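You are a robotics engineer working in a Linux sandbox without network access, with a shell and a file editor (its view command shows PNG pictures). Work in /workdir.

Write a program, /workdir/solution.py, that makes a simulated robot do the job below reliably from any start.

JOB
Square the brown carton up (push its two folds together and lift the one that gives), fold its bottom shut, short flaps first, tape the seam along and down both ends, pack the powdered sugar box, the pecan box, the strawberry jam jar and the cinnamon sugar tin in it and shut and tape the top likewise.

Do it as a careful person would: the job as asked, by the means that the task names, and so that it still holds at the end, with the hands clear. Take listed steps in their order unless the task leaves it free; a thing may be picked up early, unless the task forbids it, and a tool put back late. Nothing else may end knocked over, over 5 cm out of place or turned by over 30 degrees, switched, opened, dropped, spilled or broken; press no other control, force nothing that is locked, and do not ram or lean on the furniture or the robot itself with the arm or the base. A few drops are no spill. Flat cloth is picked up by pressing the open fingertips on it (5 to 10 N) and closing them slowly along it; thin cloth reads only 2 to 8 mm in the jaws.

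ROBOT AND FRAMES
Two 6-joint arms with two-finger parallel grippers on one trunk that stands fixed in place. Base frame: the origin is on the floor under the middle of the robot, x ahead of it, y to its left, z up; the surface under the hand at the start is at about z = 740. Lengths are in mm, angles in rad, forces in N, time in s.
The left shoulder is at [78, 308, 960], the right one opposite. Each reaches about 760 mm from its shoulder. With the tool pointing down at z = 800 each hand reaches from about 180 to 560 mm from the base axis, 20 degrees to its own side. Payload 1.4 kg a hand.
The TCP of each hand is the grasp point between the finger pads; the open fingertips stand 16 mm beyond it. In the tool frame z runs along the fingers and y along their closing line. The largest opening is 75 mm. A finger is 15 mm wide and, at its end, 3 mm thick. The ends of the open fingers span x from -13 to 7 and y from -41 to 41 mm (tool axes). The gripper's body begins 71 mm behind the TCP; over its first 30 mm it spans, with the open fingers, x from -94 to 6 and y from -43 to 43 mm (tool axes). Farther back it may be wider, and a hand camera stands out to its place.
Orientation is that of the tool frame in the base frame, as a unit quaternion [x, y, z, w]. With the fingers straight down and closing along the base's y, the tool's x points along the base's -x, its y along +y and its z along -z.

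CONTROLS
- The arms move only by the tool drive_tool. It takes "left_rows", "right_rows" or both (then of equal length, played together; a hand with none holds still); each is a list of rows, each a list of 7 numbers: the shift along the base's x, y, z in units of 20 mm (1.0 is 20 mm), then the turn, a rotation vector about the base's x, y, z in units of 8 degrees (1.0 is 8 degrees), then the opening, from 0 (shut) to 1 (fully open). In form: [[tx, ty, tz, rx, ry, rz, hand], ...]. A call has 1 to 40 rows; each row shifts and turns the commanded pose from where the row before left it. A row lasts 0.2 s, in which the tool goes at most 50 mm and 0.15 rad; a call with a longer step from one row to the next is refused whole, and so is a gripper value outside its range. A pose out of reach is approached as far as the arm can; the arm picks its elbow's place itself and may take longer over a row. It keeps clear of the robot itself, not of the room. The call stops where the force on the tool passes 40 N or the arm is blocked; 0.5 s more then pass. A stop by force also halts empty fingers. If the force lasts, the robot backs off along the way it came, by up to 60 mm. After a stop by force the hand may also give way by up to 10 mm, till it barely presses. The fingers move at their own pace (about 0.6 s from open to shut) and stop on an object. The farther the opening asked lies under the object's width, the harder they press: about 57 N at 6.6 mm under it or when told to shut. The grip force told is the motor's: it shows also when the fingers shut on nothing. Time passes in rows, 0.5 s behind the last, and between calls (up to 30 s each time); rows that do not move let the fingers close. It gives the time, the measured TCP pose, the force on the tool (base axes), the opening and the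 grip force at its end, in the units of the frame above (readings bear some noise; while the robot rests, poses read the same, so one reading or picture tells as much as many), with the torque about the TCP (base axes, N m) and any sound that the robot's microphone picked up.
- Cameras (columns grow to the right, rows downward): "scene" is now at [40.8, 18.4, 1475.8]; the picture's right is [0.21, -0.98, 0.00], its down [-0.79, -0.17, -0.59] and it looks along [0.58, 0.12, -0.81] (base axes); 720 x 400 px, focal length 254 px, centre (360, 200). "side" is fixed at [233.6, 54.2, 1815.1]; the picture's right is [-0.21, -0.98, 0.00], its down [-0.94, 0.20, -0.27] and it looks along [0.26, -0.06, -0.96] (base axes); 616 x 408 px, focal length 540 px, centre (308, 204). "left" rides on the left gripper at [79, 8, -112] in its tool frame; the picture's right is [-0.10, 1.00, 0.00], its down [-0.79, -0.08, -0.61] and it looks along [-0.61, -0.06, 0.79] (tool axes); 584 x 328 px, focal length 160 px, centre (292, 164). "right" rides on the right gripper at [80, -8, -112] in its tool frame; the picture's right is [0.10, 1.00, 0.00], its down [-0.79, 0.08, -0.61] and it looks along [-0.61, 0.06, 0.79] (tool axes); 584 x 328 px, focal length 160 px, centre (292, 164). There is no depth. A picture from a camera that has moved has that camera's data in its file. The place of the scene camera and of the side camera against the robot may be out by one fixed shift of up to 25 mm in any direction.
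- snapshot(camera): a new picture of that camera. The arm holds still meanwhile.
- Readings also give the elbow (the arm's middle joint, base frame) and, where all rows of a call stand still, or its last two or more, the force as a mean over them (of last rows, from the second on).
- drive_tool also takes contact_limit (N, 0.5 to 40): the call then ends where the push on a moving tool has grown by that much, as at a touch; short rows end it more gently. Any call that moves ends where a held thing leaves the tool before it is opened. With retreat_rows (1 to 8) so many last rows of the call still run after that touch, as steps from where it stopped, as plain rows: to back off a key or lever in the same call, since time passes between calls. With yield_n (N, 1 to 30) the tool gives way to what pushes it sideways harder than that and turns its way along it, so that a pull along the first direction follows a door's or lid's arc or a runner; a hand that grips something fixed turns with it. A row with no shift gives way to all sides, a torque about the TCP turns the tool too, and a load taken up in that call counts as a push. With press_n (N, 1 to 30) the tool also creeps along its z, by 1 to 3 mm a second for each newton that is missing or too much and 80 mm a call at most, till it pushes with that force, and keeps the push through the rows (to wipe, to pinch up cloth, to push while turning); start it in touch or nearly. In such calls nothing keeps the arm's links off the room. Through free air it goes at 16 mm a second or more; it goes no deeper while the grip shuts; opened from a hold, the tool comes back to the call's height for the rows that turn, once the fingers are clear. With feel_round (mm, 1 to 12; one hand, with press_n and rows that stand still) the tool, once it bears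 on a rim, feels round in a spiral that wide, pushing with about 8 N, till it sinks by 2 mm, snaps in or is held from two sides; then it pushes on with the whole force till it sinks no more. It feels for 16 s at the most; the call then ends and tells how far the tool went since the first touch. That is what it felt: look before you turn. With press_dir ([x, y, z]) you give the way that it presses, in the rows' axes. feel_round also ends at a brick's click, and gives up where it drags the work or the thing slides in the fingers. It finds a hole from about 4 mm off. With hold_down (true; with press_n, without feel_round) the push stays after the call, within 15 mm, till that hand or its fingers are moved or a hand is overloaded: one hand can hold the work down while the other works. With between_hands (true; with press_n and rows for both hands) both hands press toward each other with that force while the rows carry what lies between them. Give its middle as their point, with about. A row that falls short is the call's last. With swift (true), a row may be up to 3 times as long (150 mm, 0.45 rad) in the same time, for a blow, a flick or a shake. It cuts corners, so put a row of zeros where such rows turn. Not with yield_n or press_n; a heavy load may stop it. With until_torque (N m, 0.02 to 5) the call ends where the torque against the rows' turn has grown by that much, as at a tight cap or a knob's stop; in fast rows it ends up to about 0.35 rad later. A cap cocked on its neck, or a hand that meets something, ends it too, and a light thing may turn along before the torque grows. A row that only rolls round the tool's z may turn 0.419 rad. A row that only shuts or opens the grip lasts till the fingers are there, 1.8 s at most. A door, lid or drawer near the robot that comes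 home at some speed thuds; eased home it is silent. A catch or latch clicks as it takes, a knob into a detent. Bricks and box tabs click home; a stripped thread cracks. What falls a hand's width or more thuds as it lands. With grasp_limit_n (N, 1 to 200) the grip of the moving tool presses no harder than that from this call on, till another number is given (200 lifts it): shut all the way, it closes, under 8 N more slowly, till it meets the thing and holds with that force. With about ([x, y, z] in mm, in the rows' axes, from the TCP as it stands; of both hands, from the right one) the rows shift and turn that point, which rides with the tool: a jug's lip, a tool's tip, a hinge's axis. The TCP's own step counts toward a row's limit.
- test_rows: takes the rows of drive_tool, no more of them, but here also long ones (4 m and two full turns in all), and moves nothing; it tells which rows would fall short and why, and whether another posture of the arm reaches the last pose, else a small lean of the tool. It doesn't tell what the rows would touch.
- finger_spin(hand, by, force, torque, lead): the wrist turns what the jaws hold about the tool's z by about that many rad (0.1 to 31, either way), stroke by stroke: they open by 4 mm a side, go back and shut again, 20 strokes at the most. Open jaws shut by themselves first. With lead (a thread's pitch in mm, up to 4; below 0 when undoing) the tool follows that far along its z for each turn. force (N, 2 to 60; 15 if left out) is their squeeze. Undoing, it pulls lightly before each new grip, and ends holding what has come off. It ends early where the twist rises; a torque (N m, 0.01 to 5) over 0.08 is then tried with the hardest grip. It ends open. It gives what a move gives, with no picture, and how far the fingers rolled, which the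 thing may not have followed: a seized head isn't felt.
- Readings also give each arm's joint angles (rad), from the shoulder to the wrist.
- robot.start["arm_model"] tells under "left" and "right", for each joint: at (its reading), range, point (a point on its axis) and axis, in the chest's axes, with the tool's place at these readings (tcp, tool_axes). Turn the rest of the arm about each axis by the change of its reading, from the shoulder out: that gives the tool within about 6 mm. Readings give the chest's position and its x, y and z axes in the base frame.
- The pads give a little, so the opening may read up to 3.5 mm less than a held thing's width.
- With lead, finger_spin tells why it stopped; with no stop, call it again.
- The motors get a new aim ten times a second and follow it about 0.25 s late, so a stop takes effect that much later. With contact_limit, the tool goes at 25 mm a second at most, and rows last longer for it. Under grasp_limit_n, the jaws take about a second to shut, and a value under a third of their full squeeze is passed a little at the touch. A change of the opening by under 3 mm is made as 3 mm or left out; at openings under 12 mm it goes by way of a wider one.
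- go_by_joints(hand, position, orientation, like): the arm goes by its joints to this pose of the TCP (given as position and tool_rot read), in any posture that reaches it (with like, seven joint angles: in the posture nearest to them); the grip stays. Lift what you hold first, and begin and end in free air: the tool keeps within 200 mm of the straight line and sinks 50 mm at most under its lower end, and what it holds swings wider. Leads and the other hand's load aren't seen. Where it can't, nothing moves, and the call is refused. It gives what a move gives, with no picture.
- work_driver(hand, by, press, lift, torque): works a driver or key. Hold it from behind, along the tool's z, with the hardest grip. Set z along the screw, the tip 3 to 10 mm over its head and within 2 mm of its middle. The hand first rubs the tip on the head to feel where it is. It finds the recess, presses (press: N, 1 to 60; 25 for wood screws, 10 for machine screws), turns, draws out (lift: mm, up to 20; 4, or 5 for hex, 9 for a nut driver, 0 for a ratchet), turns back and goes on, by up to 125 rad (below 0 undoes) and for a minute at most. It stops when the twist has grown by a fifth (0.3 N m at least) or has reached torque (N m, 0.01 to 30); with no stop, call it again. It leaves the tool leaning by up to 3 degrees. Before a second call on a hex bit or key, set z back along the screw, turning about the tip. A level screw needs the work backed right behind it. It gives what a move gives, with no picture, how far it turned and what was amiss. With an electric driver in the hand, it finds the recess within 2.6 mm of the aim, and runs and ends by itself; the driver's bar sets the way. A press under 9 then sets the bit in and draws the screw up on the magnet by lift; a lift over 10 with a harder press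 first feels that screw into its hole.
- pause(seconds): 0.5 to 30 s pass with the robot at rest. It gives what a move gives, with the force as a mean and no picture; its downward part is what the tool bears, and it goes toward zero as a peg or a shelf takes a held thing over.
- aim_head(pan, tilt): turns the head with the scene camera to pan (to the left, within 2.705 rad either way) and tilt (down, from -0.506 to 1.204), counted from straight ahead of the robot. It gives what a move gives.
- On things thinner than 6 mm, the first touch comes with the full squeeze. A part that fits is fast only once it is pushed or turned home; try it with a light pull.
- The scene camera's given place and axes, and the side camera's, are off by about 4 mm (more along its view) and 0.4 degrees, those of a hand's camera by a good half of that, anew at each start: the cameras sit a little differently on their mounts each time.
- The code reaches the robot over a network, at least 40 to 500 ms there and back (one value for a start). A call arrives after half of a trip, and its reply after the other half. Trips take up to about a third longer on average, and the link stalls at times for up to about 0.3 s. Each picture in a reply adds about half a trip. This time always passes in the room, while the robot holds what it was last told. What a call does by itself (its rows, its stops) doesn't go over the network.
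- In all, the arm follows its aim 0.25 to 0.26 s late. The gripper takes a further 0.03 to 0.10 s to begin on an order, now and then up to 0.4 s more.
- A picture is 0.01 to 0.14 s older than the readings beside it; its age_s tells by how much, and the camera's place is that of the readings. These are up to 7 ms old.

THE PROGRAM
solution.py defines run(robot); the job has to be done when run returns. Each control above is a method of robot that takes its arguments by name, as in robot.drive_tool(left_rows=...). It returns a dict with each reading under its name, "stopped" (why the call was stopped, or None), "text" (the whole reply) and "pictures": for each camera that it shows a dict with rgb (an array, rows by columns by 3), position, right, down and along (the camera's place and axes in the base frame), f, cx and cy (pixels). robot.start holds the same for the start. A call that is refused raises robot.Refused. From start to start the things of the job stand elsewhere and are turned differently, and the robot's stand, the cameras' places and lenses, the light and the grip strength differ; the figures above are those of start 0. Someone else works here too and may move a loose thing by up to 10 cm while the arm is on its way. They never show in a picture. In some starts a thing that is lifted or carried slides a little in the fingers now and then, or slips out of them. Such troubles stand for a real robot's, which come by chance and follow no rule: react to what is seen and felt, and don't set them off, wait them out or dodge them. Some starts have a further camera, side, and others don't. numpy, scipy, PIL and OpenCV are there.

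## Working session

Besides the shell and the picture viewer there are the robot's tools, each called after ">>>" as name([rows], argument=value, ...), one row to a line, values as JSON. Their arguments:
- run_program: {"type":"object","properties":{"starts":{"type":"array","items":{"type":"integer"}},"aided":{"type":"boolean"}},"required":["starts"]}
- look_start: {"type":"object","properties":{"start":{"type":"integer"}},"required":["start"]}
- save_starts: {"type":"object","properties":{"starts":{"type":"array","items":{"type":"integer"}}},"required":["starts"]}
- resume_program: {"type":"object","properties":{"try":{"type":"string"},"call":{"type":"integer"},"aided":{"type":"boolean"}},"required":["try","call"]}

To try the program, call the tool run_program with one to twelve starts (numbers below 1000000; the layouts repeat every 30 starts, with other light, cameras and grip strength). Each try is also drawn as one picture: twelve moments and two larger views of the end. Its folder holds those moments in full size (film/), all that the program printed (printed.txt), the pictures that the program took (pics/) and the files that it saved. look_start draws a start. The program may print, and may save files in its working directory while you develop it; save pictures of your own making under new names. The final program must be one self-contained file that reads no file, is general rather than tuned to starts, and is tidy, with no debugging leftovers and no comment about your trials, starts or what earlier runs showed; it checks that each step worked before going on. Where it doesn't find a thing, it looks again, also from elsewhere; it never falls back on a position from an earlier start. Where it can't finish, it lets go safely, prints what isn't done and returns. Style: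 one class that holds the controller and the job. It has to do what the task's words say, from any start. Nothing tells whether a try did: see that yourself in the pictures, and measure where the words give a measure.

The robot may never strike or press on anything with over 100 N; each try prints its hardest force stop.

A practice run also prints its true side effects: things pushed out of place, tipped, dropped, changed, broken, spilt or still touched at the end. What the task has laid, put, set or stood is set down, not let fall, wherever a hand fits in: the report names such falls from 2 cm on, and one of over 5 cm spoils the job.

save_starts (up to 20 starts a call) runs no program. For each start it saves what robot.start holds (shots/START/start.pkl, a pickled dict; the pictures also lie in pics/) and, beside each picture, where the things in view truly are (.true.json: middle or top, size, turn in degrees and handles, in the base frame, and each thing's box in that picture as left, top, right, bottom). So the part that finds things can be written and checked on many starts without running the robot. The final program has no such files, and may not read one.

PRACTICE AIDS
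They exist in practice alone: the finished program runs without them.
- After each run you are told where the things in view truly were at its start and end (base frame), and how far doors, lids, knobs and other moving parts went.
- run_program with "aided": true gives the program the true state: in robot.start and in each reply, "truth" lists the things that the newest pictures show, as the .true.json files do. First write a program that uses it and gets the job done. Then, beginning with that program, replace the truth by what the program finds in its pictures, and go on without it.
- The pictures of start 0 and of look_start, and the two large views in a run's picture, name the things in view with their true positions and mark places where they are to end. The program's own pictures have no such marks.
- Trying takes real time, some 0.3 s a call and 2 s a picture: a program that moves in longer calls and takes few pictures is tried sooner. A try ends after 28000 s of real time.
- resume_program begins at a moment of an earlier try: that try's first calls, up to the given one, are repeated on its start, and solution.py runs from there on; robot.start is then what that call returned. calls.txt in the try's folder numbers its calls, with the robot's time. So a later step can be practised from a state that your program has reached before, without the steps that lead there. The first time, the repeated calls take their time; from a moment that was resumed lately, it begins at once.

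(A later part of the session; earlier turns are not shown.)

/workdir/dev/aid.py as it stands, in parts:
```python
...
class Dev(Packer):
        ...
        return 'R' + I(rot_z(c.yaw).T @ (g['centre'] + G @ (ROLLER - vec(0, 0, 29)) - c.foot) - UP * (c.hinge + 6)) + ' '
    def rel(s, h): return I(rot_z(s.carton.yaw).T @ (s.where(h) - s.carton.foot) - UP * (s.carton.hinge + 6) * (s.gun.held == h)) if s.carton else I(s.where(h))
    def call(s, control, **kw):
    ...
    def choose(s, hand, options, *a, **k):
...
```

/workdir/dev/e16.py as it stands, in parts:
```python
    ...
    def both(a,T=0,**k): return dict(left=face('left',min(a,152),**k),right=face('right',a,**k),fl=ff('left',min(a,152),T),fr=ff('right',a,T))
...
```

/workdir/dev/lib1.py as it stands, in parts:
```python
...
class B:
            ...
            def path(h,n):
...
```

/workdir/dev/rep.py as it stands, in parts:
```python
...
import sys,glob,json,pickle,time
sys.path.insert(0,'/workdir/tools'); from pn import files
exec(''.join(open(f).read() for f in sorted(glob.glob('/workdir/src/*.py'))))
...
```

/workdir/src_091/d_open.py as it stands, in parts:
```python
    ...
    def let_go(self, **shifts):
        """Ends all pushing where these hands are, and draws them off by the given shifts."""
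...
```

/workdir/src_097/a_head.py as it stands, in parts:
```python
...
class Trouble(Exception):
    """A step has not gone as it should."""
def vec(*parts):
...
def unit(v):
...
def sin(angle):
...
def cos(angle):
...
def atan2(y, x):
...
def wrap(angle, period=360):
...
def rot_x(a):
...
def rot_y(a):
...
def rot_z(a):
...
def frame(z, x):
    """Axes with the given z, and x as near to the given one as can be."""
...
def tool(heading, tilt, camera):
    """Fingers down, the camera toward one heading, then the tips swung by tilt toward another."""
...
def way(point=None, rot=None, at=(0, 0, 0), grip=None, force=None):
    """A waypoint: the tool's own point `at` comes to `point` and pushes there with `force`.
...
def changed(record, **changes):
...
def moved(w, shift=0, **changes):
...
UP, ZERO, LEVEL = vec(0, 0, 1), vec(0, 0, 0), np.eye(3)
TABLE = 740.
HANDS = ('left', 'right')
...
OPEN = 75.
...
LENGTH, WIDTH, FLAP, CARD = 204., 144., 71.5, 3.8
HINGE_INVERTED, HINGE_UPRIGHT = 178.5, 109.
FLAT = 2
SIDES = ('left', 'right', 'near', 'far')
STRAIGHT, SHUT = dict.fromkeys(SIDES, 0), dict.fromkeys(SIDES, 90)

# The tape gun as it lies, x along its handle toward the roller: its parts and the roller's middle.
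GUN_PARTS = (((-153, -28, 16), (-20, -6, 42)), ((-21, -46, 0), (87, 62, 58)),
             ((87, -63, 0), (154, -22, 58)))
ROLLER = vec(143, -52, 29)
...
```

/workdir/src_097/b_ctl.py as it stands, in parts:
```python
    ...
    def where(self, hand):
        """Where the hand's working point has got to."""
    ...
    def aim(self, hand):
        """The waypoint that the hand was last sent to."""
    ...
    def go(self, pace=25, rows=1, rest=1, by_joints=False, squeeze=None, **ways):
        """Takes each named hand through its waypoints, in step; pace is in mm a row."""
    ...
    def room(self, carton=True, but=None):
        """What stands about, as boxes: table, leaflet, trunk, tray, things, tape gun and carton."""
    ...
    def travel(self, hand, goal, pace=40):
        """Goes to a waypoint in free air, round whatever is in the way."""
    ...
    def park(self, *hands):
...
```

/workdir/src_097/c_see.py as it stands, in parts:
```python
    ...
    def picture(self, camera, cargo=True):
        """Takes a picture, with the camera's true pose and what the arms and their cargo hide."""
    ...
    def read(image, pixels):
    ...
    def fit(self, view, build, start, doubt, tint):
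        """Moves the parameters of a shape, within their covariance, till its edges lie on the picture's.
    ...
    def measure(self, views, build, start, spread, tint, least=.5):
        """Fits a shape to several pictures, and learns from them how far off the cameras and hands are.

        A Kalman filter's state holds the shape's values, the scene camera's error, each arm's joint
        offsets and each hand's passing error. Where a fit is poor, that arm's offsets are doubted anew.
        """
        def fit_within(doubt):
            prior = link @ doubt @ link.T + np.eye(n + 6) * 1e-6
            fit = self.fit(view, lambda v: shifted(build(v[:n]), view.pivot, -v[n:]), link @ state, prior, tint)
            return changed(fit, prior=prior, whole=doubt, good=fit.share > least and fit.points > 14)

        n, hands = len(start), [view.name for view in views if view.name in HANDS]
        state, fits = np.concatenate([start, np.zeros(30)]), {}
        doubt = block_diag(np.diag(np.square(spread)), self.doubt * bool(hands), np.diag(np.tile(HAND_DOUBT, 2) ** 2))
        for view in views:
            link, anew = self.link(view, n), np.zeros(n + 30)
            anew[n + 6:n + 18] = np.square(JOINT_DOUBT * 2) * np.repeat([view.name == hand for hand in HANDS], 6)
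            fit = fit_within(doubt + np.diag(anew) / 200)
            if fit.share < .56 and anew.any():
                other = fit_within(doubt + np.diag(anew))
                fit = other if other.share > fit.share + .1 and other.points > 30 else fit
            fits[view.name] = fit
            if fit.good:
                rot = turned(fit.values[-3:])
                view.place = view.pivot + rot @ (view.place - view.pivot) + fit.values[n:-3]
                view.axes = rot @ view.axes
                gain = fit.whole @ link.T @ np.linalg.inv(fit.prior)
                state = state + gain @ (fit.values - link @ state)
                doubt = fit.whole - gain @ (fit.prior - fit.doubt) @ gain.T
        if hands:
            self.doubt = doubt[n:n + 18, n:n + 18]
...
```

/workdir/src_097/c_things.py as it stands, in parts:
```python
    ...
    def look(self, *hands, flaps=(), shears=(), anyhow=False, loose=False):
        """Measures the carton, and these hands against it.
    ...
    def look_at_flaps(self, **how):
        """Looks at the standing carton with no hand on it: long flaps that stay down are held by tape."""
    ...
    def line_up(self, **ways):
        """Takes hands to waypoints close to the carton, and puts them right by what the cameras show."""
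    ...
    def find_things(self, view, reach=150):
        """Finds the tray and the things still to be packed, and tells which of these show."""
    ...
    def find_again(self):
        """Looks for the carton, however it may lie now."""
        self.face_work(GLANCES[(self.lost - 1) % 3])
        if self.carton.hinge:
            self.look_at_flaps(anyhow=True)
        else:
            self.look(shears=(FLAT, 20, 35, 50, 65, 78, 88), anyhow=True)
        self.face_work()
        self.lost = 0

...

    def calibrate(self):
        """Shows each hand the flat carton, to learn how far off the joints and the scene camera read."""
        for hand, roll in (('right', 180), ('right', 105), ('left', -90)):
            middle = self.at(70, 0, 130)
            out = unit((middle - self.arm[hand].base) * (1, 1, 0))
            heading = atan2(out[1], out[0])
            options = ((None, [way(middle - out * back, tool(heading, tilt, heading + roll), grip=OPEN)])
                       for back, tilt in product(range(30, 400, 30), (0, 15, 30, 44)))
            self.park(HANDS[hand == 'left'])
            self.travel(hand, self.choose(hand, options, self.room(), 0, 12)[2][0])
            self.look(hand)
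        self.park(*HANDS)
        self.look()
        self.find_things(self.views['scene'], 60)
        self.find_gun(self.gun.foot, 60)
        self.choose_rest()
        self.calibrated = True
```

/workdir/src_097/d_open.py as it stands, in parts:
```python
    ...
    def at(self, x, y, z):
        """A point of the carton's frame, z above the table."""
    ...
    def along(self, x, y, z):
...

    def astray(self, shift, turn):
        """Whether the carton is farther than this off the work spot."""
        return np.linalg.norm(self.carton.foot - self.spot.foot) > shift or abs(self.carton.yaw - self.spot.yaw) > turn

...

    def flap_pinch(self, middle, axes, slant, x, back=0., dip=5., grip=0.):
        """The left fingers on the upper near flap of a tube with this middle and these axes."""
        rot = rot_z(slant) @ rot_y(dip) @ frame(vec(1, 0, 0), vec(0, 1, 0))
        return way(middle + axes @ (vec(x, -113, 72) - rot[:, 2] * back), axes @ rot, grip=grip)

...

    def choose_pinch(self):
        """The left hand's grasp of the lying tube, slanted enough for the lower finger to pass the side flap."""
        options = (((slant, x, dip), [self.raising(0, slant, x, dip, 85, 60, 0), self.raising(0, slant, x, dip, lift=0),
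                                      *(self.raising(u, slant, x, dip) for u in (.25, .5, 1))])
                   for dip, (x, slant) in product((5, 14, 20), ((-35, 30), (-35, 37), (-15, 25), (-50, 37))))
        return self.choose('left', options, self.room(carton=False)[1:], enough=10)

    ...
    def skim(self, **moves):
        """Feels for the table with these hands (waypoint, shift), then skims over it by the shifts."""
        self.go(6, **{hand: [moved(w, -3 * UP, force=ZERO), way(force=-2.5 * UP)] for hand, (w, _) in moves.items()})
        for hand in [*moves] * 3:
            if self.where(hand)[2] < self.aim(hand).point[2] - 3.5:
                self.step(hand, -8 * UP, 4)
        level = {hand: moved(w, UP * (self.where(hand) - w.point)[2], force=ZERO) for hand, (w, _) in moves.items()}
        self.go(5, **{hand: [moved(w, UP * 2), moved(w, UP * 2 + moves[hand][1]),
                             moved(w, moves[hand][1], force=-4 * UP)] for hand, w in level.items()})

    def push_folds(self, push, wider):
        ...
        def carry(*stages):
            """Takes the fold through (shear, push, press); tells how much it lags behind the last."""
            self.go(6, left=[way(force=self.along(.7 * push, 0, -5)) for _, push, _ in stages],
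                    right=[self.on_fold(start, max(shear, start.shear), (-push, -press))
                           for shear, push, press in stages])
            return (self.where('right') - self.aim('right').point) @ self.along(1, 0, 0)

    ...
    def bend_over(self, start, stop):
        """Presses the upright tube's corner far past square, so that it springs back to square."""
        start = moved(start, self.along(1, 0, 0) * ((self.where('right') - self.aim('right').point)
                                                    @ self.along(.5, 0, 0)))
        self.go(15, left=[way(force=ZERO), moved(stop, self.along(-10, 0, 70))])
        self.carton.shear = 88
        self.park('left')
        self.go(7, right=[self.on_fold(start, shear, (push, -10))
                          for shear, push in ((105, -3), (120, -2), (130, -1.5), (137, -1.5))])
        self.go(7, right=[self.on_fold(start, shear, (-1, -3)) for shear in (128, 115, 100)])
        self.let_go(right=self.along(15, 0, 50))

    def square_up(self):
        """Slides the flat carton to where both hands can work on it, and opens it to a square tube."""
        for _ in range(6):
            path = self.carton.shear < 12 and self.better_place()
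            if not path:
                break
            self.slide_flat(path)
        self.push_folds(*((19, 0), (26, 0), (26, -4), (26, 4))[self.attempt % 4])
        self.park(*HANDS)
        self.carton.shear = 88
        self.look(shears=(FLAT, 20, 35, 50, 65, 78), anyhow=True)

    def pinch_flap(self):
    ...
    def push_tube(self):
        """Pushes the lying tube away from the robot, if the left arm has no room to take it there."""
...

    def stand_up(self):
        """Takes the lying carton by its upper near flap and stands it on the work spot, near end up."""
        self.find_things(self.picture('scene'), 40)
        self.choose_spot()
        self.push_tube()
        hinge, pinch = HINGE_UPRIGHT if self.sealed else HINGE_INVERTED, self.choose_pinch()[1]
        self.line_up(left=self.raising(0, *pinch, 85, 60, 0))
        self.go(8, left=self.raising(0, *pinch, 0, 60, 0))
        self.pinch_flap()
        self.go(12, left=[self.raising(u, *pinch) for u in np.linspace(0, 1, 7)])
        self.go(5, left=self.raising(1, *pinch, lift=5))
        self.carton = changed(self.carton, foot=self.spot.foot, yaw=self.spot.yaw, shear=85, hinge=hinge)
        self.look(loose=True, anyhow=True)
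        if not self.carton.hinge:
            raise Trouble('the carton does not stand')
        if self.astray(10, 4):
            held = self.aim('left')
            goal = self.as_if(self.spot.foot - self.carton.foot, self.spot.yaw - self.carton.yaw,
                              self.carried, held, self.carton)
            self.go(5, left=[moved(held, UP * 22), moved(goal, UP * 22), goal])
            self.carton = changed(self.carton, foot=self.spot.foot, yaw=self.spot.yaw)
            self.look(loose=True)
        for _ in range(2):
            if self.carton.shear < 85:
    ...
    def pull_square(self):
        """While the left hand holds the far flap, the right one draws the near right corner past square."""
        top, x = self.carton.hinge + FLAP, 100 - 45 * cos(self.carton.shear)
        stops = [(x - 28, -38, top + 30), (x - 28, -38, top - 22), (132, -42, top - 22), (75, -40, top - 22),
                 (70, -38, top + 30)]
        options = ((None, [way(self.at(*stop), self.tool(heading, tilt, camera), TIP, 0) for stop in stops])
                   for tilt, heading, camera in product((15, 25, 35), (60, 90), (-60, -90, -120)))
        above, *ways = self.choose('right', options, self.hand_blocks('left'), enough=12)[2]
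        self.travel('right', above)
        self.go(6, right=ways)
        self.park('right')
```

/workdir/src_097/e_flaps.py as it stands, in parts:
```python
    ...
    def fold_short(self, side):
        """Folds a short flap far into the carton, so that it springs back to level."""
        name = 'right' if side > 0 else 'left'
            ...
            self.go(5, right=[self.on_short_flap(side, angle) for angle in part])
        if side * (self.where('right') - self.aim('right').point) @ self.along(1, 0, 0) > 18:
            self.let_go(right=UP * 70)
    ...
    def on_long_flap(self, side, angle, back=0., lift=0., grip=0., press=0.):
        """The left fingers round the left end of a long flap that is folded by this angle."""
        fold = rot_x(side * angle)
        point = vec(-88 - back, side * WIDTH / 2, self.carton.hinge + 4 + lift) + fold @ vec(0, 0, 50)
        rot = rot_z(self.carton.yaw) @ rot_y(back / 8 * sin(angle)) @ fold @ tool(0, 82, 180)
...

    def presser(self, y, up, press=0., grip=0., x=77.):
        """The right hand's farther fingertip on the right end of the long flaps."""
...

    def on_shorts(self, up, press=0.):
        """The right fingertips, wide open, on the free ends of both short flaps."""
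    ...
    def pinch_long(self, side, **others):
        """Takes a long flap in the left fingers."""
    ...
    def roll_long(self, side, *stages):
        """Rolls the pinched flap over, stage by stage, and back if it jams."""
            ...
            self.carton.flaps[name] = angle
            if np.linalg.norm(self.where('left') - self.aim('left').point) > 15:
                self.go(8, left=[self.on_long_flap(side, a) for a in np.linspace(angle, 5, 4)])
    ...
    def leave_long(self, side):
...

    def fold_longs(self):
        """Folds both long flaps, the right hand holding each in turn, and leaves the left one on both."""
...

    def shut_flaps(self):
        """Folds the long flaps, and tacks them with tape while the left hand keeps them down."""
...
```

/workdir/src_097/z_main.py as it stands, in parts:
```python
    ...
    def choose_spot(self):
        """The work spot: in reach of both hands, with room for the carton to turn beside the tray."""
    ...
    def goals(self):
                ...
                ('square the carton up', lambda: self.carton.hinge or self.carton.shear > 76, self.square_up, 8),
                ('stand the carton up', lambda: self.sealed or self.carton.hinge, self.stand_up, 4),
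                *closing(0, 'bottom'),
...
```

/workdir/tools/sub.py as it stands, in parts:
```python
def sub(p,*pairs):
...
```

```bash
cd /workdir; cat src/g_flip.py src/f_tape.py
```

```text
    # ------------------------------------------------------------------ turning the carton over

    def on_ends(self, y, z, out=0., squeeze=0.):
        """A corner of a fingertip of each hand on the carton's end walls, so that it can swing between them."""
        back = rot_z(np.clip(self.spot.yaw - self.carton.yaw, -12, 12))
        rot = back @ frame(self.along(-.46, .66, -.6), self.along(.15, -.67, -.74))
        finger = -np.sign(rot[:, 1] @ self.along(1, 0, 0)) * (OPEN / 2 + 3)
        return dict(
            left=way(self.at(-104 - out, y, z), back @ self.tool(8, 56, 90), (-9, 0, 16), 0, self.along(squeeze, 0, 0)),
            right=way(self.at(104 + out, y, z), rot, (-9, finger, 16), OPEN, self.along(-squeeze, 0, 0)))

    def between(self, pace, *stages):
        self.go(pace, **{hand: [stage[hand] for stage in stages] for hand in HANDS})

    def on_walls(self, foot, facing, half, out=0., squeeze=0.):
        """A fingertip of each hand on opposite walls; the right one's wall looks toward `facing`."""
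        swing, z = .32 * (facing - self.spot.yaw), self.carton.hinge - 20
        left, right = (foot + rot_z(facing) @ p for p in (vec(-half - out, -42, z), vec(half + out, 0, z - 8)))
        line, heading = unit(right - left) * squeeze, self.spot.yaw + swing
        return dict(left=way(left, tool(heading, 53 + z / 7.5, heading + 180), TIP, 0, line),
                    right=way(right, tool(heading + 135, 33, heading - 45), TIP, 0, -line))

    def bring_to_spot(self, quarters):
        """Slides the shut carton onto the work spot between two fingertips, with a quarter turn or none."""
        carton, spot = self.carton, self.spot
        facing = spot.yaw - 90 * quarters + wrap(carton.yaw - spot.yaw, 90)
        half = 104 if abs(wrap(facing - carton.yaw, 180)) < 45 else 74
        self.line_up(**self.on_walls(carton.foot, facing, half, 26))
        carton = self.carton
        facing += wrap(carton.yaw - facing, 90)
        self.between(5, self.on_walls(carton.foot, facing, half))
        self.go(rows=4, **self.on_walls(carton.foot, facing, half, squeeze=4))
        self.between(7, *(self.on_walls(carton.foot + (spot.foot - carton.foot) * u, facing + (spot.yaw - facing) * u,
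                                        half, squeeze=4) for u in np.linspace(0, 1, 2 + 6 * quarters)[1:]))
        self.carton = changed(carton, foot=spot.foot, yaw=carton.yaw + spot.yaw - facing)
        foot, facing = spot.foot, spot.yaw
        for _ in range(2):
            self.look()
            shift, turn = spot.foot - self.carton.foot, wrap(spot.yaw - self.carton.yaw, 90)
            if 1 < np.linalg.norm(shift) / 14 + abs(turn) / 4 < 8:
                foot, facing = foot + shift, facing + 1.2 * turn
                self.between(4, self.on_walls(foot, facing, half, squeeze=4))
                self.carton = changed(self.carton, foot=spot.foot, yaw=self.carton.yaw + turn)
        self.let_go(left=rot_z(spot.yaw) @ vec(-40, 0, 10), right=rot_z(spot.yaw) @ vec(35, -35, 50))
        self.look()

    def centre_shut(self):
        """Brings the shut carton back to the work spot, lengthwise, if it has strayed."""
        for _ in range(4):
            self.carton.yaw = self.spot.yaw + wrap(self.carton.yaw - self.spot.yaw, 180)
            if not self.astray(20, 6):
                return
            self.bring_to_spot(int(abs(self.carton.yaw - self.spot.yaw) > 45))
        raise Trouble('the carton does not come to the work spot')

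    def take_ends(self, y, z):
        for hand, w in self.on_ends(y - 15, z + 35, 42).items():
            self.travel(hand, w)
        self.between(15, self.on_ends(y, z, 25))
        self.line_up(**self.on_ends(y, z, 25))
        self.between(5, self.on_ends(y, z))
        self.go(rows=6, **self.on_ends(y, z, squeeze=4.5))

    def leave_ends(self, y, z):
        self.go(rows=4, **self.on_ends(y, z))
        self.between(8, self.on_ends(y, z, 22), self.on_ends(-40, max(130, z), 35))
        self.park(*HANDS)

    def centre_open(self):
        """Slides the open carton back to the work spot if it has strayed."""
        for _ in range(2):
            if self.astray(20, 6):
                self.take_ends(0, self.carton.hinge - 30)
                self.carton = changed(self.carton, foot=self.spot.foot, yaw=self.spot.yaw)
                self.between(4, self.on_ends(0, self.carton.hinge - 30, squeeze=4.5))
                self.leave_ends(0, self.carton.hinge - 30)
                self.look()

    def turn_over(self):
        """Lifts the carton below its middle, so that it swings over, and rolls it down on its edge."""
        if not self.carton.hinge:
            return self.stand_up()
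        self.centre_shut()
        self.take_ends(-22, 84)
        self.between(6, self.on_ends(-70, 158, squeeze=4.5))
        for stop in ((-66, 135), (-40, 130), (-10, 119), (22, 98)):
            self.between(4, self.on_ends(*stop, squeeze=4.5))
        self.carton = changed(self.carton, hinge=HINGE_UPRIGHT, flaps=STRAIGHT, under=SHUT, taped=False)
        self.leave_ends(22, 98)
        self.look(anyhow=True)

    # ------------------------------------------------------------------ taping

    def on_gun(self, up, grip, **otherwise):
        """The right hand round the tape gun's handle, or so far over it."""
        gun = changed(self.gun, **otherwise)
        point = gun.foot + rot_z(gun.yaw) @ gun.hold.point + vec(-.08, .08, 1) * up
        return way(point, rot_z(gun.yaw) @ gun.hold.rot, grip=grip, force=ZERO)

    def aim_at_gun(self, holds, places):
        """Chooses a hold in which the arm can take the gun and bring it to some places (foot, yaw).

        The hand turns on the handle as far as the arm needs; the jaws will turn the gun along.
        """
        def option(turn, hold):
            twisted = changed(hold, rot=rot_z(turn) @ hold.rot)
            return (hold, twisted), [self.on_gun(70, OPEN, hold=twisted),
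                                     *(self.on_gun(30, 0, hold=hold, foot=foot, yaw=yaw) for foot, yaw in places)]

        options = (option(*choice) for choice in product((0, -6, 6, -12, 12, -18, -24), holds))
        hold, self.gun.hold = self.choose('right', options, enough=9)[1]
        return hold

    def take_gun(self, holds, lift, *places):
        """Comes down over the gun's handle, looking twice, grips it and lifts it."""
        gun = self.gun
        gun.seen, hold = False, self.aim_at_gun(holds, places)
        self.travel('right', self.on_gun(70, OPEN))
        if self.look_at(gun, 'right') > 45:
            raise Trouble('the tape gun has been moved')
        self.aim_at_gun([hold], ())
        self.go(12, right=[self.on_gun(70, OPEN), self.on_gun(40, OPEN)])
        if self.look_at(gun, 'right') > 25:
            raise Trouble('the tape gun has been moved')
        self.go(10, right=[self.on_gun(38, OPEN), self.on_gun(0, OPEN)])
        if gun.home is None:
            gun.home = self.arm['right'].q - self.arm['right'].offset, hold
        self.go(rows=5, right=way(grip=0), squeeze=200)
        if abs(self.width('right') - 22) > 6:
            raise Trouble('the right fingers have missed the tape gun')
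        gun.held, gun.hold = 'right', hold
        gun.foot, gun.yaw = self.gun_place(self.aim('right').point, self.aim('right').rot, hold)
        axes = rot_z(gun.yaw)
        self.load('right', [block(gun.foot, axes, *part) for part in GUN_PARTS], (4.5, gun.foot + axes @ vec(20, -5, 25)))
        self.go(12, right=self.on_gun(lift, 0))

    @staticmethod
    def gun_place(point, rot, hold):
        """Where the gun lies (foot, yaw) when the tool has this pose on it."""
        yaw = atan2(*(rot @ hold.rot.T)[1::-1, 0])
        return vec(*(point - rot_z(yaw) @ hold.point)[:2], TABLE), yaw

    def set_gun(self, place, lift):
        """Carries the gun to a place (foot, yaw) at this height, and sets it down."""
        self.gun.foot, self.gun.yaw = place
        if np.linalg.norm(self.aim('right').point - self.on_gun(lift, 0).point) > 190:
            self.travel('right', self.on_gun(130, 0), 30)
        self.go(12, right=[self.on_gun(lift, 0), self.on_gun(8, 0)])
        self.settle('right')
        self.go(3, right=self.on_gun(-2, 0))
        self.load('right')
        self.gun.held, self.gun.seen = None, True
        self.go(rows=3, right=self.on_gun(0, 0))
        self.go(rows=4, right=way(grip=OPEN))
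        self.go(15, right=self.on_gun(110, OPEN))

    def move_gun(self, place):
        if not self.gun.held:
            self.take_gun(MOVING_HOLDS, 30, place)
        self.set_gun(place, 30)

    def choose_rest(self):
        """A place for the gun that is clear of the work, and turned so that the wrist can take it for taping."""
        x, y = self.gun.foot[:2]
        y = np.clip(np.clip(self.tray.foot[1] - 730, -715, -595), y - 150, y)
        foot = vec(min(np.clip(x, 470, 530), self.edge + 225, y + 1170), y, TABLE)
        self.gun.rest = foot, atan2(foot[1] + 260, foot[0] - 100) + 62

    def gun_ready(self):
        """Whether the gun is in the hand, at its rest, or no longer needed."""
        gun = self.gun
        return (gun.held or self.sealed == 2
                or math.dist(gun.foot, gun.rest[0]) < 35 and abs(wrap(gun.yaw - gun.rest[1])) < 12)

    def ready_gun(self):
        self.move_gun(self.gun.rest)
        self.park('right')
        self.look()

    def return_gun(self):
        if self.gun.held:
            self.set_gun(self.gun.rest, 40)

    def put_gun_back(self):
        """Lays the gun where the arm first took it."""
        q, hold = self.gun.home
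        self.move_gun(self.gun_place(*self.forward('right', q + self.arm['right'].offset)[:2], hold))
        self.gun.seen = False
        if self.look_at(self.gun, 'right') > 25:
            raise Trouble('the tape gun does not lie in its place')
        self.park(*HANDS)
        self.gun.done = self.gun.seen = True

    def on_seam(self, x, z, lean, push=0., press=0.):
        """The gun's roller in the seam's plane, z above the shut flaps, the handle leaning to the right."""
        axes, hold = frame(self.along(0, -1, 0), self.along(-sin(lean), 0, -cos(lean))), self.gun.hold
        return way(self.at(x, self.veer + .6 * press, self.carton.hinge + 6 + z), axes @ hold.rot, (ROLLER - hold.point) @ hold.rot, 0,
                   self.along(push, 0, -press))

    def backstop(self, out=0., push=0.):
        """The left fingertips on the left end wall, across from the roller."""
        return way(self.at(-104 - out, 0, self.carton.hinge - 22), self.tool(0, 62, 180), TIP, 0,
                   self.along(push, 0, 0))

    def roll(self, pace, *stops, **others):
        """Takes the roller through stops in the seam's plane, and then measures where it has got to."""
        self.go(pace, right=[self.on_seam(*stop) for stop in stops], **others)
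        self.look('right')
        self.veer = np.clip(self.veer - .7 * (self.where('right') - self.carton.foot) @ self.along(0, 1, 0), -9, 9)

    def bring_gun(self, *stop, **others):
        """Brings the roller to a stop, with a new grip on the gun if it has turned in the fingers."""
        self.veer = 0
        for last in (False, True):
            if not self.gun.held:
                self.take_gun([TAPING_HOLD], 130)
            if np.linalg.norm(self.aim('right').point - self.on_seam(*stop).point) > 45:
                self.travel('right', self.on_seam(*stop), 30)
            if self.check_hold() < 14 or last:
                return self.line_up(right=self.on_seam(*stop), **others)
            self.return_gun()

    def roll_seam(self, end, harder=0):
        """Rolls tape from the seam's right end; starts farther out, or presses harder, till it shows there."""
        self.look()
        x, press = 84 if self.tape_shows('scene', [93])[0] else 95, 6.5 + harder
        for _ in range(4):
            self.bring_gun(x, 34, 5)
            self.roll(3, (x, 11, 5), (x, 11, 5, 0, press))
            if self.where('right')[2] < TABLE + self.carton.hinge + 6:
                raise Trouble('the roller has slipped off the carton')
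            self.roll(4, (x, 11, 5, -1, press), ((x + end) / 2, 11, 5, -1, press))
            self.go(4, right=self.on_seam(end, 11, 5, -1, press))
            self.go(8, right=[self.on_seam(end, 11, 5), self.on_seam(end, 45, 5), self.on_seam(125, 60, 5)])
            self.look()
            inner, outer = self.tape_shows('scene', (76, 93))
            if inner and outer:
                return
            x, press, end = (x + 5, press, 60) if inner else (84 if outer else x, min(11, press + 2), end)
        raise Trouble('no tape shows on the end of the seam')

    def roll_end(self, harder):
        """Rolls tape down the right end wall while the left hand backs the carton."""
        push, top, low = 6 + harder, -18 + harder, -50 - harder
        self.bring_gun(145, top, 10, left=self.backstop(40))
        self.roll(5, (122, top, 10), left=self.backstop(7))
        self.go(3, right=self.on_seam(115, top, 10), left=self.backstop())
        self.roll(4, (115, top, 10, -push / 2), (115, top, 10, -push),
                  left=[self.backstop(0, push / 2), self.backstop(0, push)])
        self.roll(3, (115, top + 2, 10, -push), (115, -34, 10, -push, 1))
        if (self.where('right') - self.carton.foot) @ self.along(1, 0, 0) < 90:
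            raise Trouble('the roller has slipped off the end wall')
        self.go(3, right=self.on_seam(115, low, 10, -push, 1))
        self.go(5, right=[self.on_seam(116, -47, 10), self.on_seam(135, -42, 10)],
                left=[self.backstop(), self.backstop(15)])
        self.go(12, right=[self.on_seam(135, 30, 7), self.on_seam(125, 60, 5)], left=self.backstop(60))

    def inspect_tape(self):
        """Whether there is tape on the left end, the seam's left and right part, and the right end."""
        options = ((None, [way(self.at(x, 55, self.carton.hinge + z), self.tool(heading, tilt, heading + 180), grip=OPEN)])
                   for z, x, heading, tilt in product((-15, 15), (200, 185), (120, 100, 80), (22, 30, 38)))
        self.park('left')
        self.travel('right', self.choose('right', options, self.room(), 0, 25)[2][0])
        self.look('right')
        seam = self.tape_shows('scene', np.linspace(-93, 93, 12))
        return (self.tape_shows('scene', end=-1).all(), seam[:6].all(), seam[6:].all(),
                self.tape_shows('right', end=1).all())

    def tape_further(self):
        """Tapes what is bare on the right; when all is taped there, first turns the carton half round."""
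        end = seam = False
        if not self.gun.held or self.astray(30, 9):
            self.return_gun()
            self.centre_shut()
            left_end, left, seam, end = self.inspect_tape()
            if left_end and left and seam and end:
                self.sealed, self.folded = self.sealed + 1, []
                return
            if seam and end:
                self.bring_to_spot(1)
                self.centre_shut()
                end, seam = left_end, left
        harder = max(0, self.attempt - 1) % 3 * 1.5
        if not end:
            self.roll_end(harder)
        if not seam:
            self.roll_seam(-15, harder)
        self.return_gun()
```

```bash
cd /workdir; cat > /tmp/e1.py <<'E'
import sys; sys.path.insert(0,'/workdir/tools')
from sub import sub
sub('src/d_open.py',
("""        self.go(5, **{hand: [moved(w, UP * 2), moved(w, UP * 2 + moves[hand][1]),
                             moved(w, moves[hand][1], force=-4 * UP)] for hand, w in level.items()})
""","""        for up in (2, -3, -7):
            self.go(5, **{hand: [moved(w, UP * 2), moved(w, UP * up), moved(w, UP * up + moves[hand][1]),
                                 moved(w, moves[hand][1], force=-4 * UP)] for hand, w in level.items()})
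            level = {hand: w for hand, w in level.items() if self.where(hand)[2] > w.point[2] + 2}
            if not level:
                return
"""),
('''"""Feels for the table with these hands (waypoint, shift), then skims over it by the shifts."""''',
 '''"""Feels for the table with these hands (waypoint, shift), and skims over it; anew, lower, if one rides up."""'''),
("self.along(.7 * push, 0, -5)","self.along(min(14, .7 * push), 0, -5)"),
("((19, 0), (26, 0), (26, -4), (26, 4))[self.attempt % 4]","((19, 0), (22, 0), (24, -4), (24, 4))[self.attempt % 4]"),
(("    def flap_pinch(self","    def choose_pinch(self"),'''    def flap_pinch(self, place, axes, slant, x, back=0., dip=5., grip=0.):
        """The left fingers on the near flap of a wall that has this middle, in a tube with these axes."""
        rot = rot_z(slant) @ rot_y(dip) @ frame(vec(1, 0, 0), vec(0, 1, 0))
        return way(place + axes @ (vec(x, -113, 0) - rot[:, 2] * back), axes @ rot, grip=grip)

    def raising(self, u, slant, x, dip, back=0., grip=0., lift=25.):
        """The left fingers on the tube, this share of the way from where it lies to standing on the spot."""
        middle = self.at(140 * cos(self.carton.shear if self.carton.shear > 70 else 85), 0, 0)
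        high = (57.5 if self.sealed else 127) * sin(90 * u) + 74 * cos(90 * u) + lift
        axes = rot_z(self.carton.yaw + wrap(self.spot.yaw - self.carton.yaw) * u) @ rot_x(-90 * u)
        place = middle + (self.spot.foot - middle) * u ** .7 + UP * high + axes[:, 2] * 72
        return self.flap_pinch(place, axes, slant, x, back, dip * (1 - u) + back / 28, grip)

    def on_far_flap(self, back):
        """The open left fingers round the standing tube's far flap, or so far before it."""
        place = self.at(70 * cos(self.carton.shear), 2 + 70 * sin(self.carton.shear), self.carton.hinge - 51.5)
        return self.flap_pinch(place, rot_z(self.carton.yaw) @ rot_x(-90), 30, -45, back, 0, 60)

'''),
(("    def stand_up(self","        if self.astray(10, 4):"),'''    def raise_tube(self):
        """Takes the lying carton by its upper near flap and stands it on the work spot, near end up."""
        self.find_things(self.picture('scene'), 40)
        self.choose_spot()
        self.push_tube()
        hinge, pinch = HINGE_UPRIGHT if self.sealed else HINGE_INVERTED, self.choose_pinch()[1]
        self.line_up(left=self.raising(0, *pinch, 85, 60, 0))
        self.go(8, left=self.raising(0, *pinch, 0, 60, 0))
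        self.pinch_flap()
        self.arm['left'].bias = self.arm['left'].bias - UP * max(0, self.miss('left')[2])
        self.go(12, left=[self.raising(u, *pinch) for u in np.linspace(0, 1, 7)])
        self.go(5, left=self.raising(1, *pinch, lift=5))
        self.carton = changed(self.carton, foot=self.spot.foot, yaw=self.spot.yaw, shear=85, hinge=hinge)
        self.look(loose=True, shears=(55, 70), anyhow=True)
        if not self.carton.hinge:
            raise Trouble('the carton does not stand')

    def stands_ready(self):
        """Whether the carton stands square near the work spot, or the work on its flaps has begun."""
        carton = self.carton
        begun = self.sealed or carton.hinge and max(carton.flaps.values()) > 30
        return begun or carton.hinge and carton.shear > 78 and not self.astray(70, 18)

    def stand_up(self):
        """Sets the carton square on the work spot, holding it by its far flap."""
        if self.carton.hinge:
            self.line_up(left=self.on_far_flap(85))
            self.go(8, left=self.on_far_flap(0))
            self.pinch_flap()
        else:
            self.raise_tube()
'''),
("""        stops = [(x - 28, -38, top + 30), (x - 28, -38, top - 22), (132, -42, top - 22), (75, -40, top - 22),
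                 (70, -38, top + 30)]
""","""        out = 126 + 70 * cos(self.carton.shear)
        stops = [(x - 28, -38, top + 30), (x - 28, -38, top - 22), (out, -42, top - 22), (out - 57, -40, top - 22),
                 (out - 62, -38, top + 30)]
"""),
("return (self.where('right') - self.aim('right').point) @ self.along(1, 0, 0)","return self.miss('right')[0]"),
("""        start = moved(start, self.along(1, 0, 0) * ((self.where('right') - self.aim('right').point)
                                                    @ self.along(.5, 0, 0)))
""","""        start = moved(start, self.along(self.miss('right')[0] / 2, 0, 0))
"""),
("            if self.where(hand)[2] < self.aim(hand).point[2] - 3.5:","            if self.miss(hand)[2] < -3.5:"),
('''    def astray(self, shift, turn):''','''    def place_of(self, hand):
        """Where a hand's working point is, in the carton's frame."""
        return (self.where(hand) - self.carton.foot) @ rot_z(self.carton.yaw)

    def miss(self, hand):
        """How far a hand's working point is off its aim, in the carton's axes."""
        return (self.where(hand) - self.aim(hand).point) @ rot_z(self.carton.yaw)

    def astray(self, shift, turn):'''),
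)
sub('src/e_flaps.py',
("if side * (self.where('right') - self.aim('right').point) @ self.along(1, 0, 0) > 18:","if side * self.miss('right')[0] > 18:"),
("if np.linalg.norm(self.where('left') - self.aim('left').point) > 15:","if np.linalg.norm(self.miss('left')) > 15:"),
("vec(-88 - back, side * WIDTH / 2, self.carton.hinge + 4 + lift) + fold @ vec(0, 0, 50)","vec(-85 - back, side * WIDTH / 2, self.carton.hinge + 4 + lift) + fold @ vec(0, 0, 52)"),
(("    def presser(self","    def on_shorts(self"),'''    def presser(self, y, up, press=0., grip=0., finger=1, x=77.):
        """A right fingertip (1 the farther, -1 the nearer, 0 between them) on the right end of the long flaps."""
        rot = self.tool(100, 16, 195) if x < 100 else self.tool(75, 38, 215)
        side = finger * np.sign(rot[:, 1] @ self.along(0, 1, 0))
        return way(self.at(x, y, self.carton.hinge + 6 + up), rot, (-3, side * grip / 2, 16), grip, -press * UP)

    def keeper(self, up, press=0., back=0.):
        """The left fingertips on both long flaps, astride the seam."""
        return way(self.at(-60 - back, 0, self.carton.hinge + 6 + up), self.tool(0, 49, 180), (7, 0, 16), 30,
                   -press * UP)

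'''),
(("    def fold_longs(self","    def shut_flaps(self"),'''    def fold_far(self):
        """Folds the far flap, unless it leans in already, and leaves the right hand pressing on it."""
        if self.carton.flaps['far'] < LEANING:
            self.pinch_long(1, right=self.on_shorts(85))
            self.go(8, right=[self.on_shorts(25), self.on_shorts(0, 3)])
            self.roll_long(1, 28, 45)
            self.go(12, right=[self.on_shorts(25), self.on_shorts(95)])
            self.roll_long(1, 74)
            self.look(loose=True)
            self.travel('right', self.presser(10, 55, x=125))
            self.go(10, right=[self.presser(20, 38), self.presser(20, 14), self.presser(20, 14, 5)])
            self.leave_long(1)
        else:
            self.line_up(right=self.presser(32, 62))
            self.go(5, right=[self.presser(32, 32), self.presser(25, 18, 5)])
        self.go(5, right=self.presser(20, 0, 11))
        self.carton.flaps['far'] = 88

    def fold_near(self):
        """Folds the near flap; the right hand spreads its fingers from the far flap over both."""
        self.pinch_long(-1)
        self.roll_long(-1, 35, 74)
        self.go(6, right=[self.presser(24, 42, 2, grip) for grip in (0, 14, 30, 44)], rows=2)
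        self.go(6, right=[self.presser(-22, 18, 2, 44, -1), self.presser(-22, 12, 8, 44, -1)])
        self.leave_long(-1)
        self.go(5, right=self.presser(0, -5, 16, 44, 0))
        self.go(12, left=[self.on_long_flap(-1, 72, 75, 40, 16), self.keeper(45, back=30)])

    def press_both(self):
        """Presses both long flaps down from where they have sprung back to."""
        self.let_go(right=UP * 70)
        self.line_up(right=self.presser(0, 72, 0, 72, 0))
        self.go(4, rows=3, right=[self.presser(0, up, press, grip, 0) for up, press, grip in
                                  ((38, 0, 72), (26, 5, 66), (14, 10, 54), (-5, 16, 44))])
        self.carton.flaps.update(near=88, far=88)
        self.travel('left', self.keeper(45, back=30))

    def fold_longs(self):
        """Folds both long flaps, the right hand holding each in turn, and leaves the left one on both."""
        if min(self.carton.flaps['near'], self.carton.flaps['far']) < LEANING:
            self.fold_far()
        if self.carton.flaps['near'] < LEANING:
            self.fold_near()
        else:
            self.press_both()
        self.carton = changed(self.carton, flaps=dict(SHUT), taped=True)
        self.go(12, left=self.keeper(22))
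        self.look('left')
        if self.place_of('right')[2] > self.carton.hinge + 20 or abs(self.place_of('right')[1]) > 16:
            raise Trouble('the right fingers are not on both long flaps')
        self.go(5, left=self.keeper(0))
        self.go(rows=5, left=self.keeper(0, 9), right=self.presser(0, -5, 0, 44, 0))
        self.go(12, right=[self.presser(0, 25, 0, 44, 0), self.presser(0, 55, 0, 44, x=125)])

'''),
)
sub('src/a_head.py',("FLAT = 2\n","FLAT = 2\n"),("STRAIGHT, SHUT = dict.fromkeys(SIDES, 0), dict.fromkeys(SIDES, 90)\n","""STRAIGHT, SHUT = dict.fromkeys(SIDES, 0), dict.fromkeys(SIDES, 90)

# From this angle on, a long flap is pressed down from above rather than taken in the fingers.
LEANING = 42
"""))
sub('src/f_tape.py',
("self.veer - .7 * (self.where('right') - self.carton.foot) @ self.along(0, 1, 0)","self.veer - .7 * self.place_of('right')[1]"),
("if self.where('right')[2] < TABLE + self.carton.hinge + 6:","if self.place_of('right')[2] < self.carton.hinge + 6:"),
("if (self.where('right') - self.carton.foot) @ self.along(1, 0, 0) < 90:","if self.place_of('right')[0] < 90:"))
sub('src/z_main.py',("lambda: self.sealed or self.carton.hinge, self.stand_up, 4)","self.stands_ready, self.stand_up, 5)"))
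sub('src/c_see.py',
("            return changed(fit, prior=prior, whole=doubt, good=fit.share > least and fit.points > 14)",
 """            needed = least + .004 * max(0, np.linalg.norm(fit.values[n:-3]) - 12)
            return changed(fit, prior=prior, whole=doubt, good=fit.share > needed and fit.points > 14)"""),
("            fits[view.name] = fit\n","            fits[view.name], view.share = fit, fit.share * fit.good\n"),
("Where a fit is poor, that arm's offsets are doubted anew.","Where a fit is poor, that arm's offsets are doubted anew.\n        The more a fit would move a camera, the better it has to be."))
sub('src/c_things.py',
(("    def calibrate(self","        self.park(*HANDS)\n        self.look()\n        self.find_things"),'''    def show_carton(self, hand, roll):
        """Has a hand, rolled so far, look at the flat carton; tells whether that gave a clear fit."""
        middle = self.at(70, 0, 130)
        out = unit((middle - self.arm[hand].base) * (1, 1, 0))
        heading = atan2(out[1], out[0])
        options = ((None, [way(middle - out * back, tool(heading, tilt, heading + roll), grip=OPEN)])
                   for back, tilt in product(range(30, 400, 30), (0, 15, 30, 44)))
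        self.park(HANDS[hand == 'left'])
        self.travel(hand, self.choose(hand, options, self.room(), 0, 12)[2][0])
        self.look(hand)
        return self.views[hand].share > .55

    def calibrate(self):
        """Shows each hand the flat carton twice, to learn how far off the joints and the scene camera read."""
        for hand, rolls in (('right', (180, 105, 145, -120)), ('left', (-90, -150, 150, -120))):
            clear = 0
            for roll in rolls:
                clear += clear < 2 and self.show_carton(hand, roll)
'''),
("            self.look_at_flaps(anyhow=True)","            self.look_at_flaps(shears=() if self.sealed or self.folded else (55, 70, 85), anyhow=True)"))
E
python3 /tmp/e1.py; sed -i 's/^    def rel(s, h)/    def rel(s, h)/' dev/aid.py; cat tools/mk2.sh; grep -n "TROUBLE" runs/097_start75/log.txt runs/097_start49/log.txt | cut -c1-170; cat runs/097_start75/printed.txt | tail -2; cat runs/097_start49/printed.txt | tail -2
```

```text
#!/bin/bash
# mk2.sh [python statement for CFG] [extra files]
cd /workdir; cfg="$1"; shift; cat src/*.py dev/aid.py "$@" > solution.py; echo "CFG.update($cfg)" >> solution.py; python3 -m pyflakes solution.py 2>/dev/null | grep -v "imported but\|redefinition"; python3 -c "import ast;ast.parse(open('solution.py').read())"
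runs/097_start75/log.txt:118:!! TROUBLE stopped in row 8 (left hand): the arm was blocked (hand on something outside); the commanded pose is now the measured one
runs/097_start75/log.txt:127:!! TROUBLE the left fingers have missed the flap
runs/097_start75/log.txt:159:!! TROUBLE the left fingers have missed the flap
runs/097_start75/log.txt:165:!! TROUBLE the right hand cannot reach where it has to go
runs/097_start75/log.txt:170:!! TROUBLE the right hand cannot reach where it has to go
runs/097_start49/log.txt:20:!! TROUBLE stopped in row 4 (right hand): the held thing left the tool; the commanded pose is now the measured one
runs/097_start49/log.txt:116:!! TROUBLE stopped in row 8 (left hand): the arm was blocked (hand on something outside); the commanded pose is now the measured one
runs/097_start49/log.txt:146:!! TROUBLE the left fingers have missed the flap
runs/097_start49/log.txt:163:!! TROUBLE the left fingers have missed the flap
runs/097_start49/log.txt:180:!! TROUBLE the left fingers have missed the flap
runs/097_start49/log.txt:197:!! TROUBLE the left fingers have missed the flap
Not done: fold the long bottom flaps; tape the bottom; turn the carton over; pack the things; fold the long top flaps; tape the top; put the tape gun back
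fith@0 meha@6 lata@19 sqca@38 stca@75 fosh@108 fosh@125 folo@140! fica@205 folo@206! fica@222 folo@223! fica@291 folo@292! fica@295 folo@296! fica@299 puta@300 end@322 real 359s cpu 40 | c 436,-284,126 yaw -47 th 89 bB=53 fB=52 lB=88 rB=88
Trouble with "fold the long bottom flaps": the left fingers have missed the flap
fith@0 meha@6 lata@19! fica@29 fita@30 sqca@32 stca@76 fosh@99 fosh@116 folo@132! fica@193 folo@194! fica@250 folo@251! fica@285 folo@286! fica@321 folo@322! end@356 real 418s cpu 56 | c 440,-240,126 yaw -62 th 90 bB=53 fB=52 lB=87 rB=87
```

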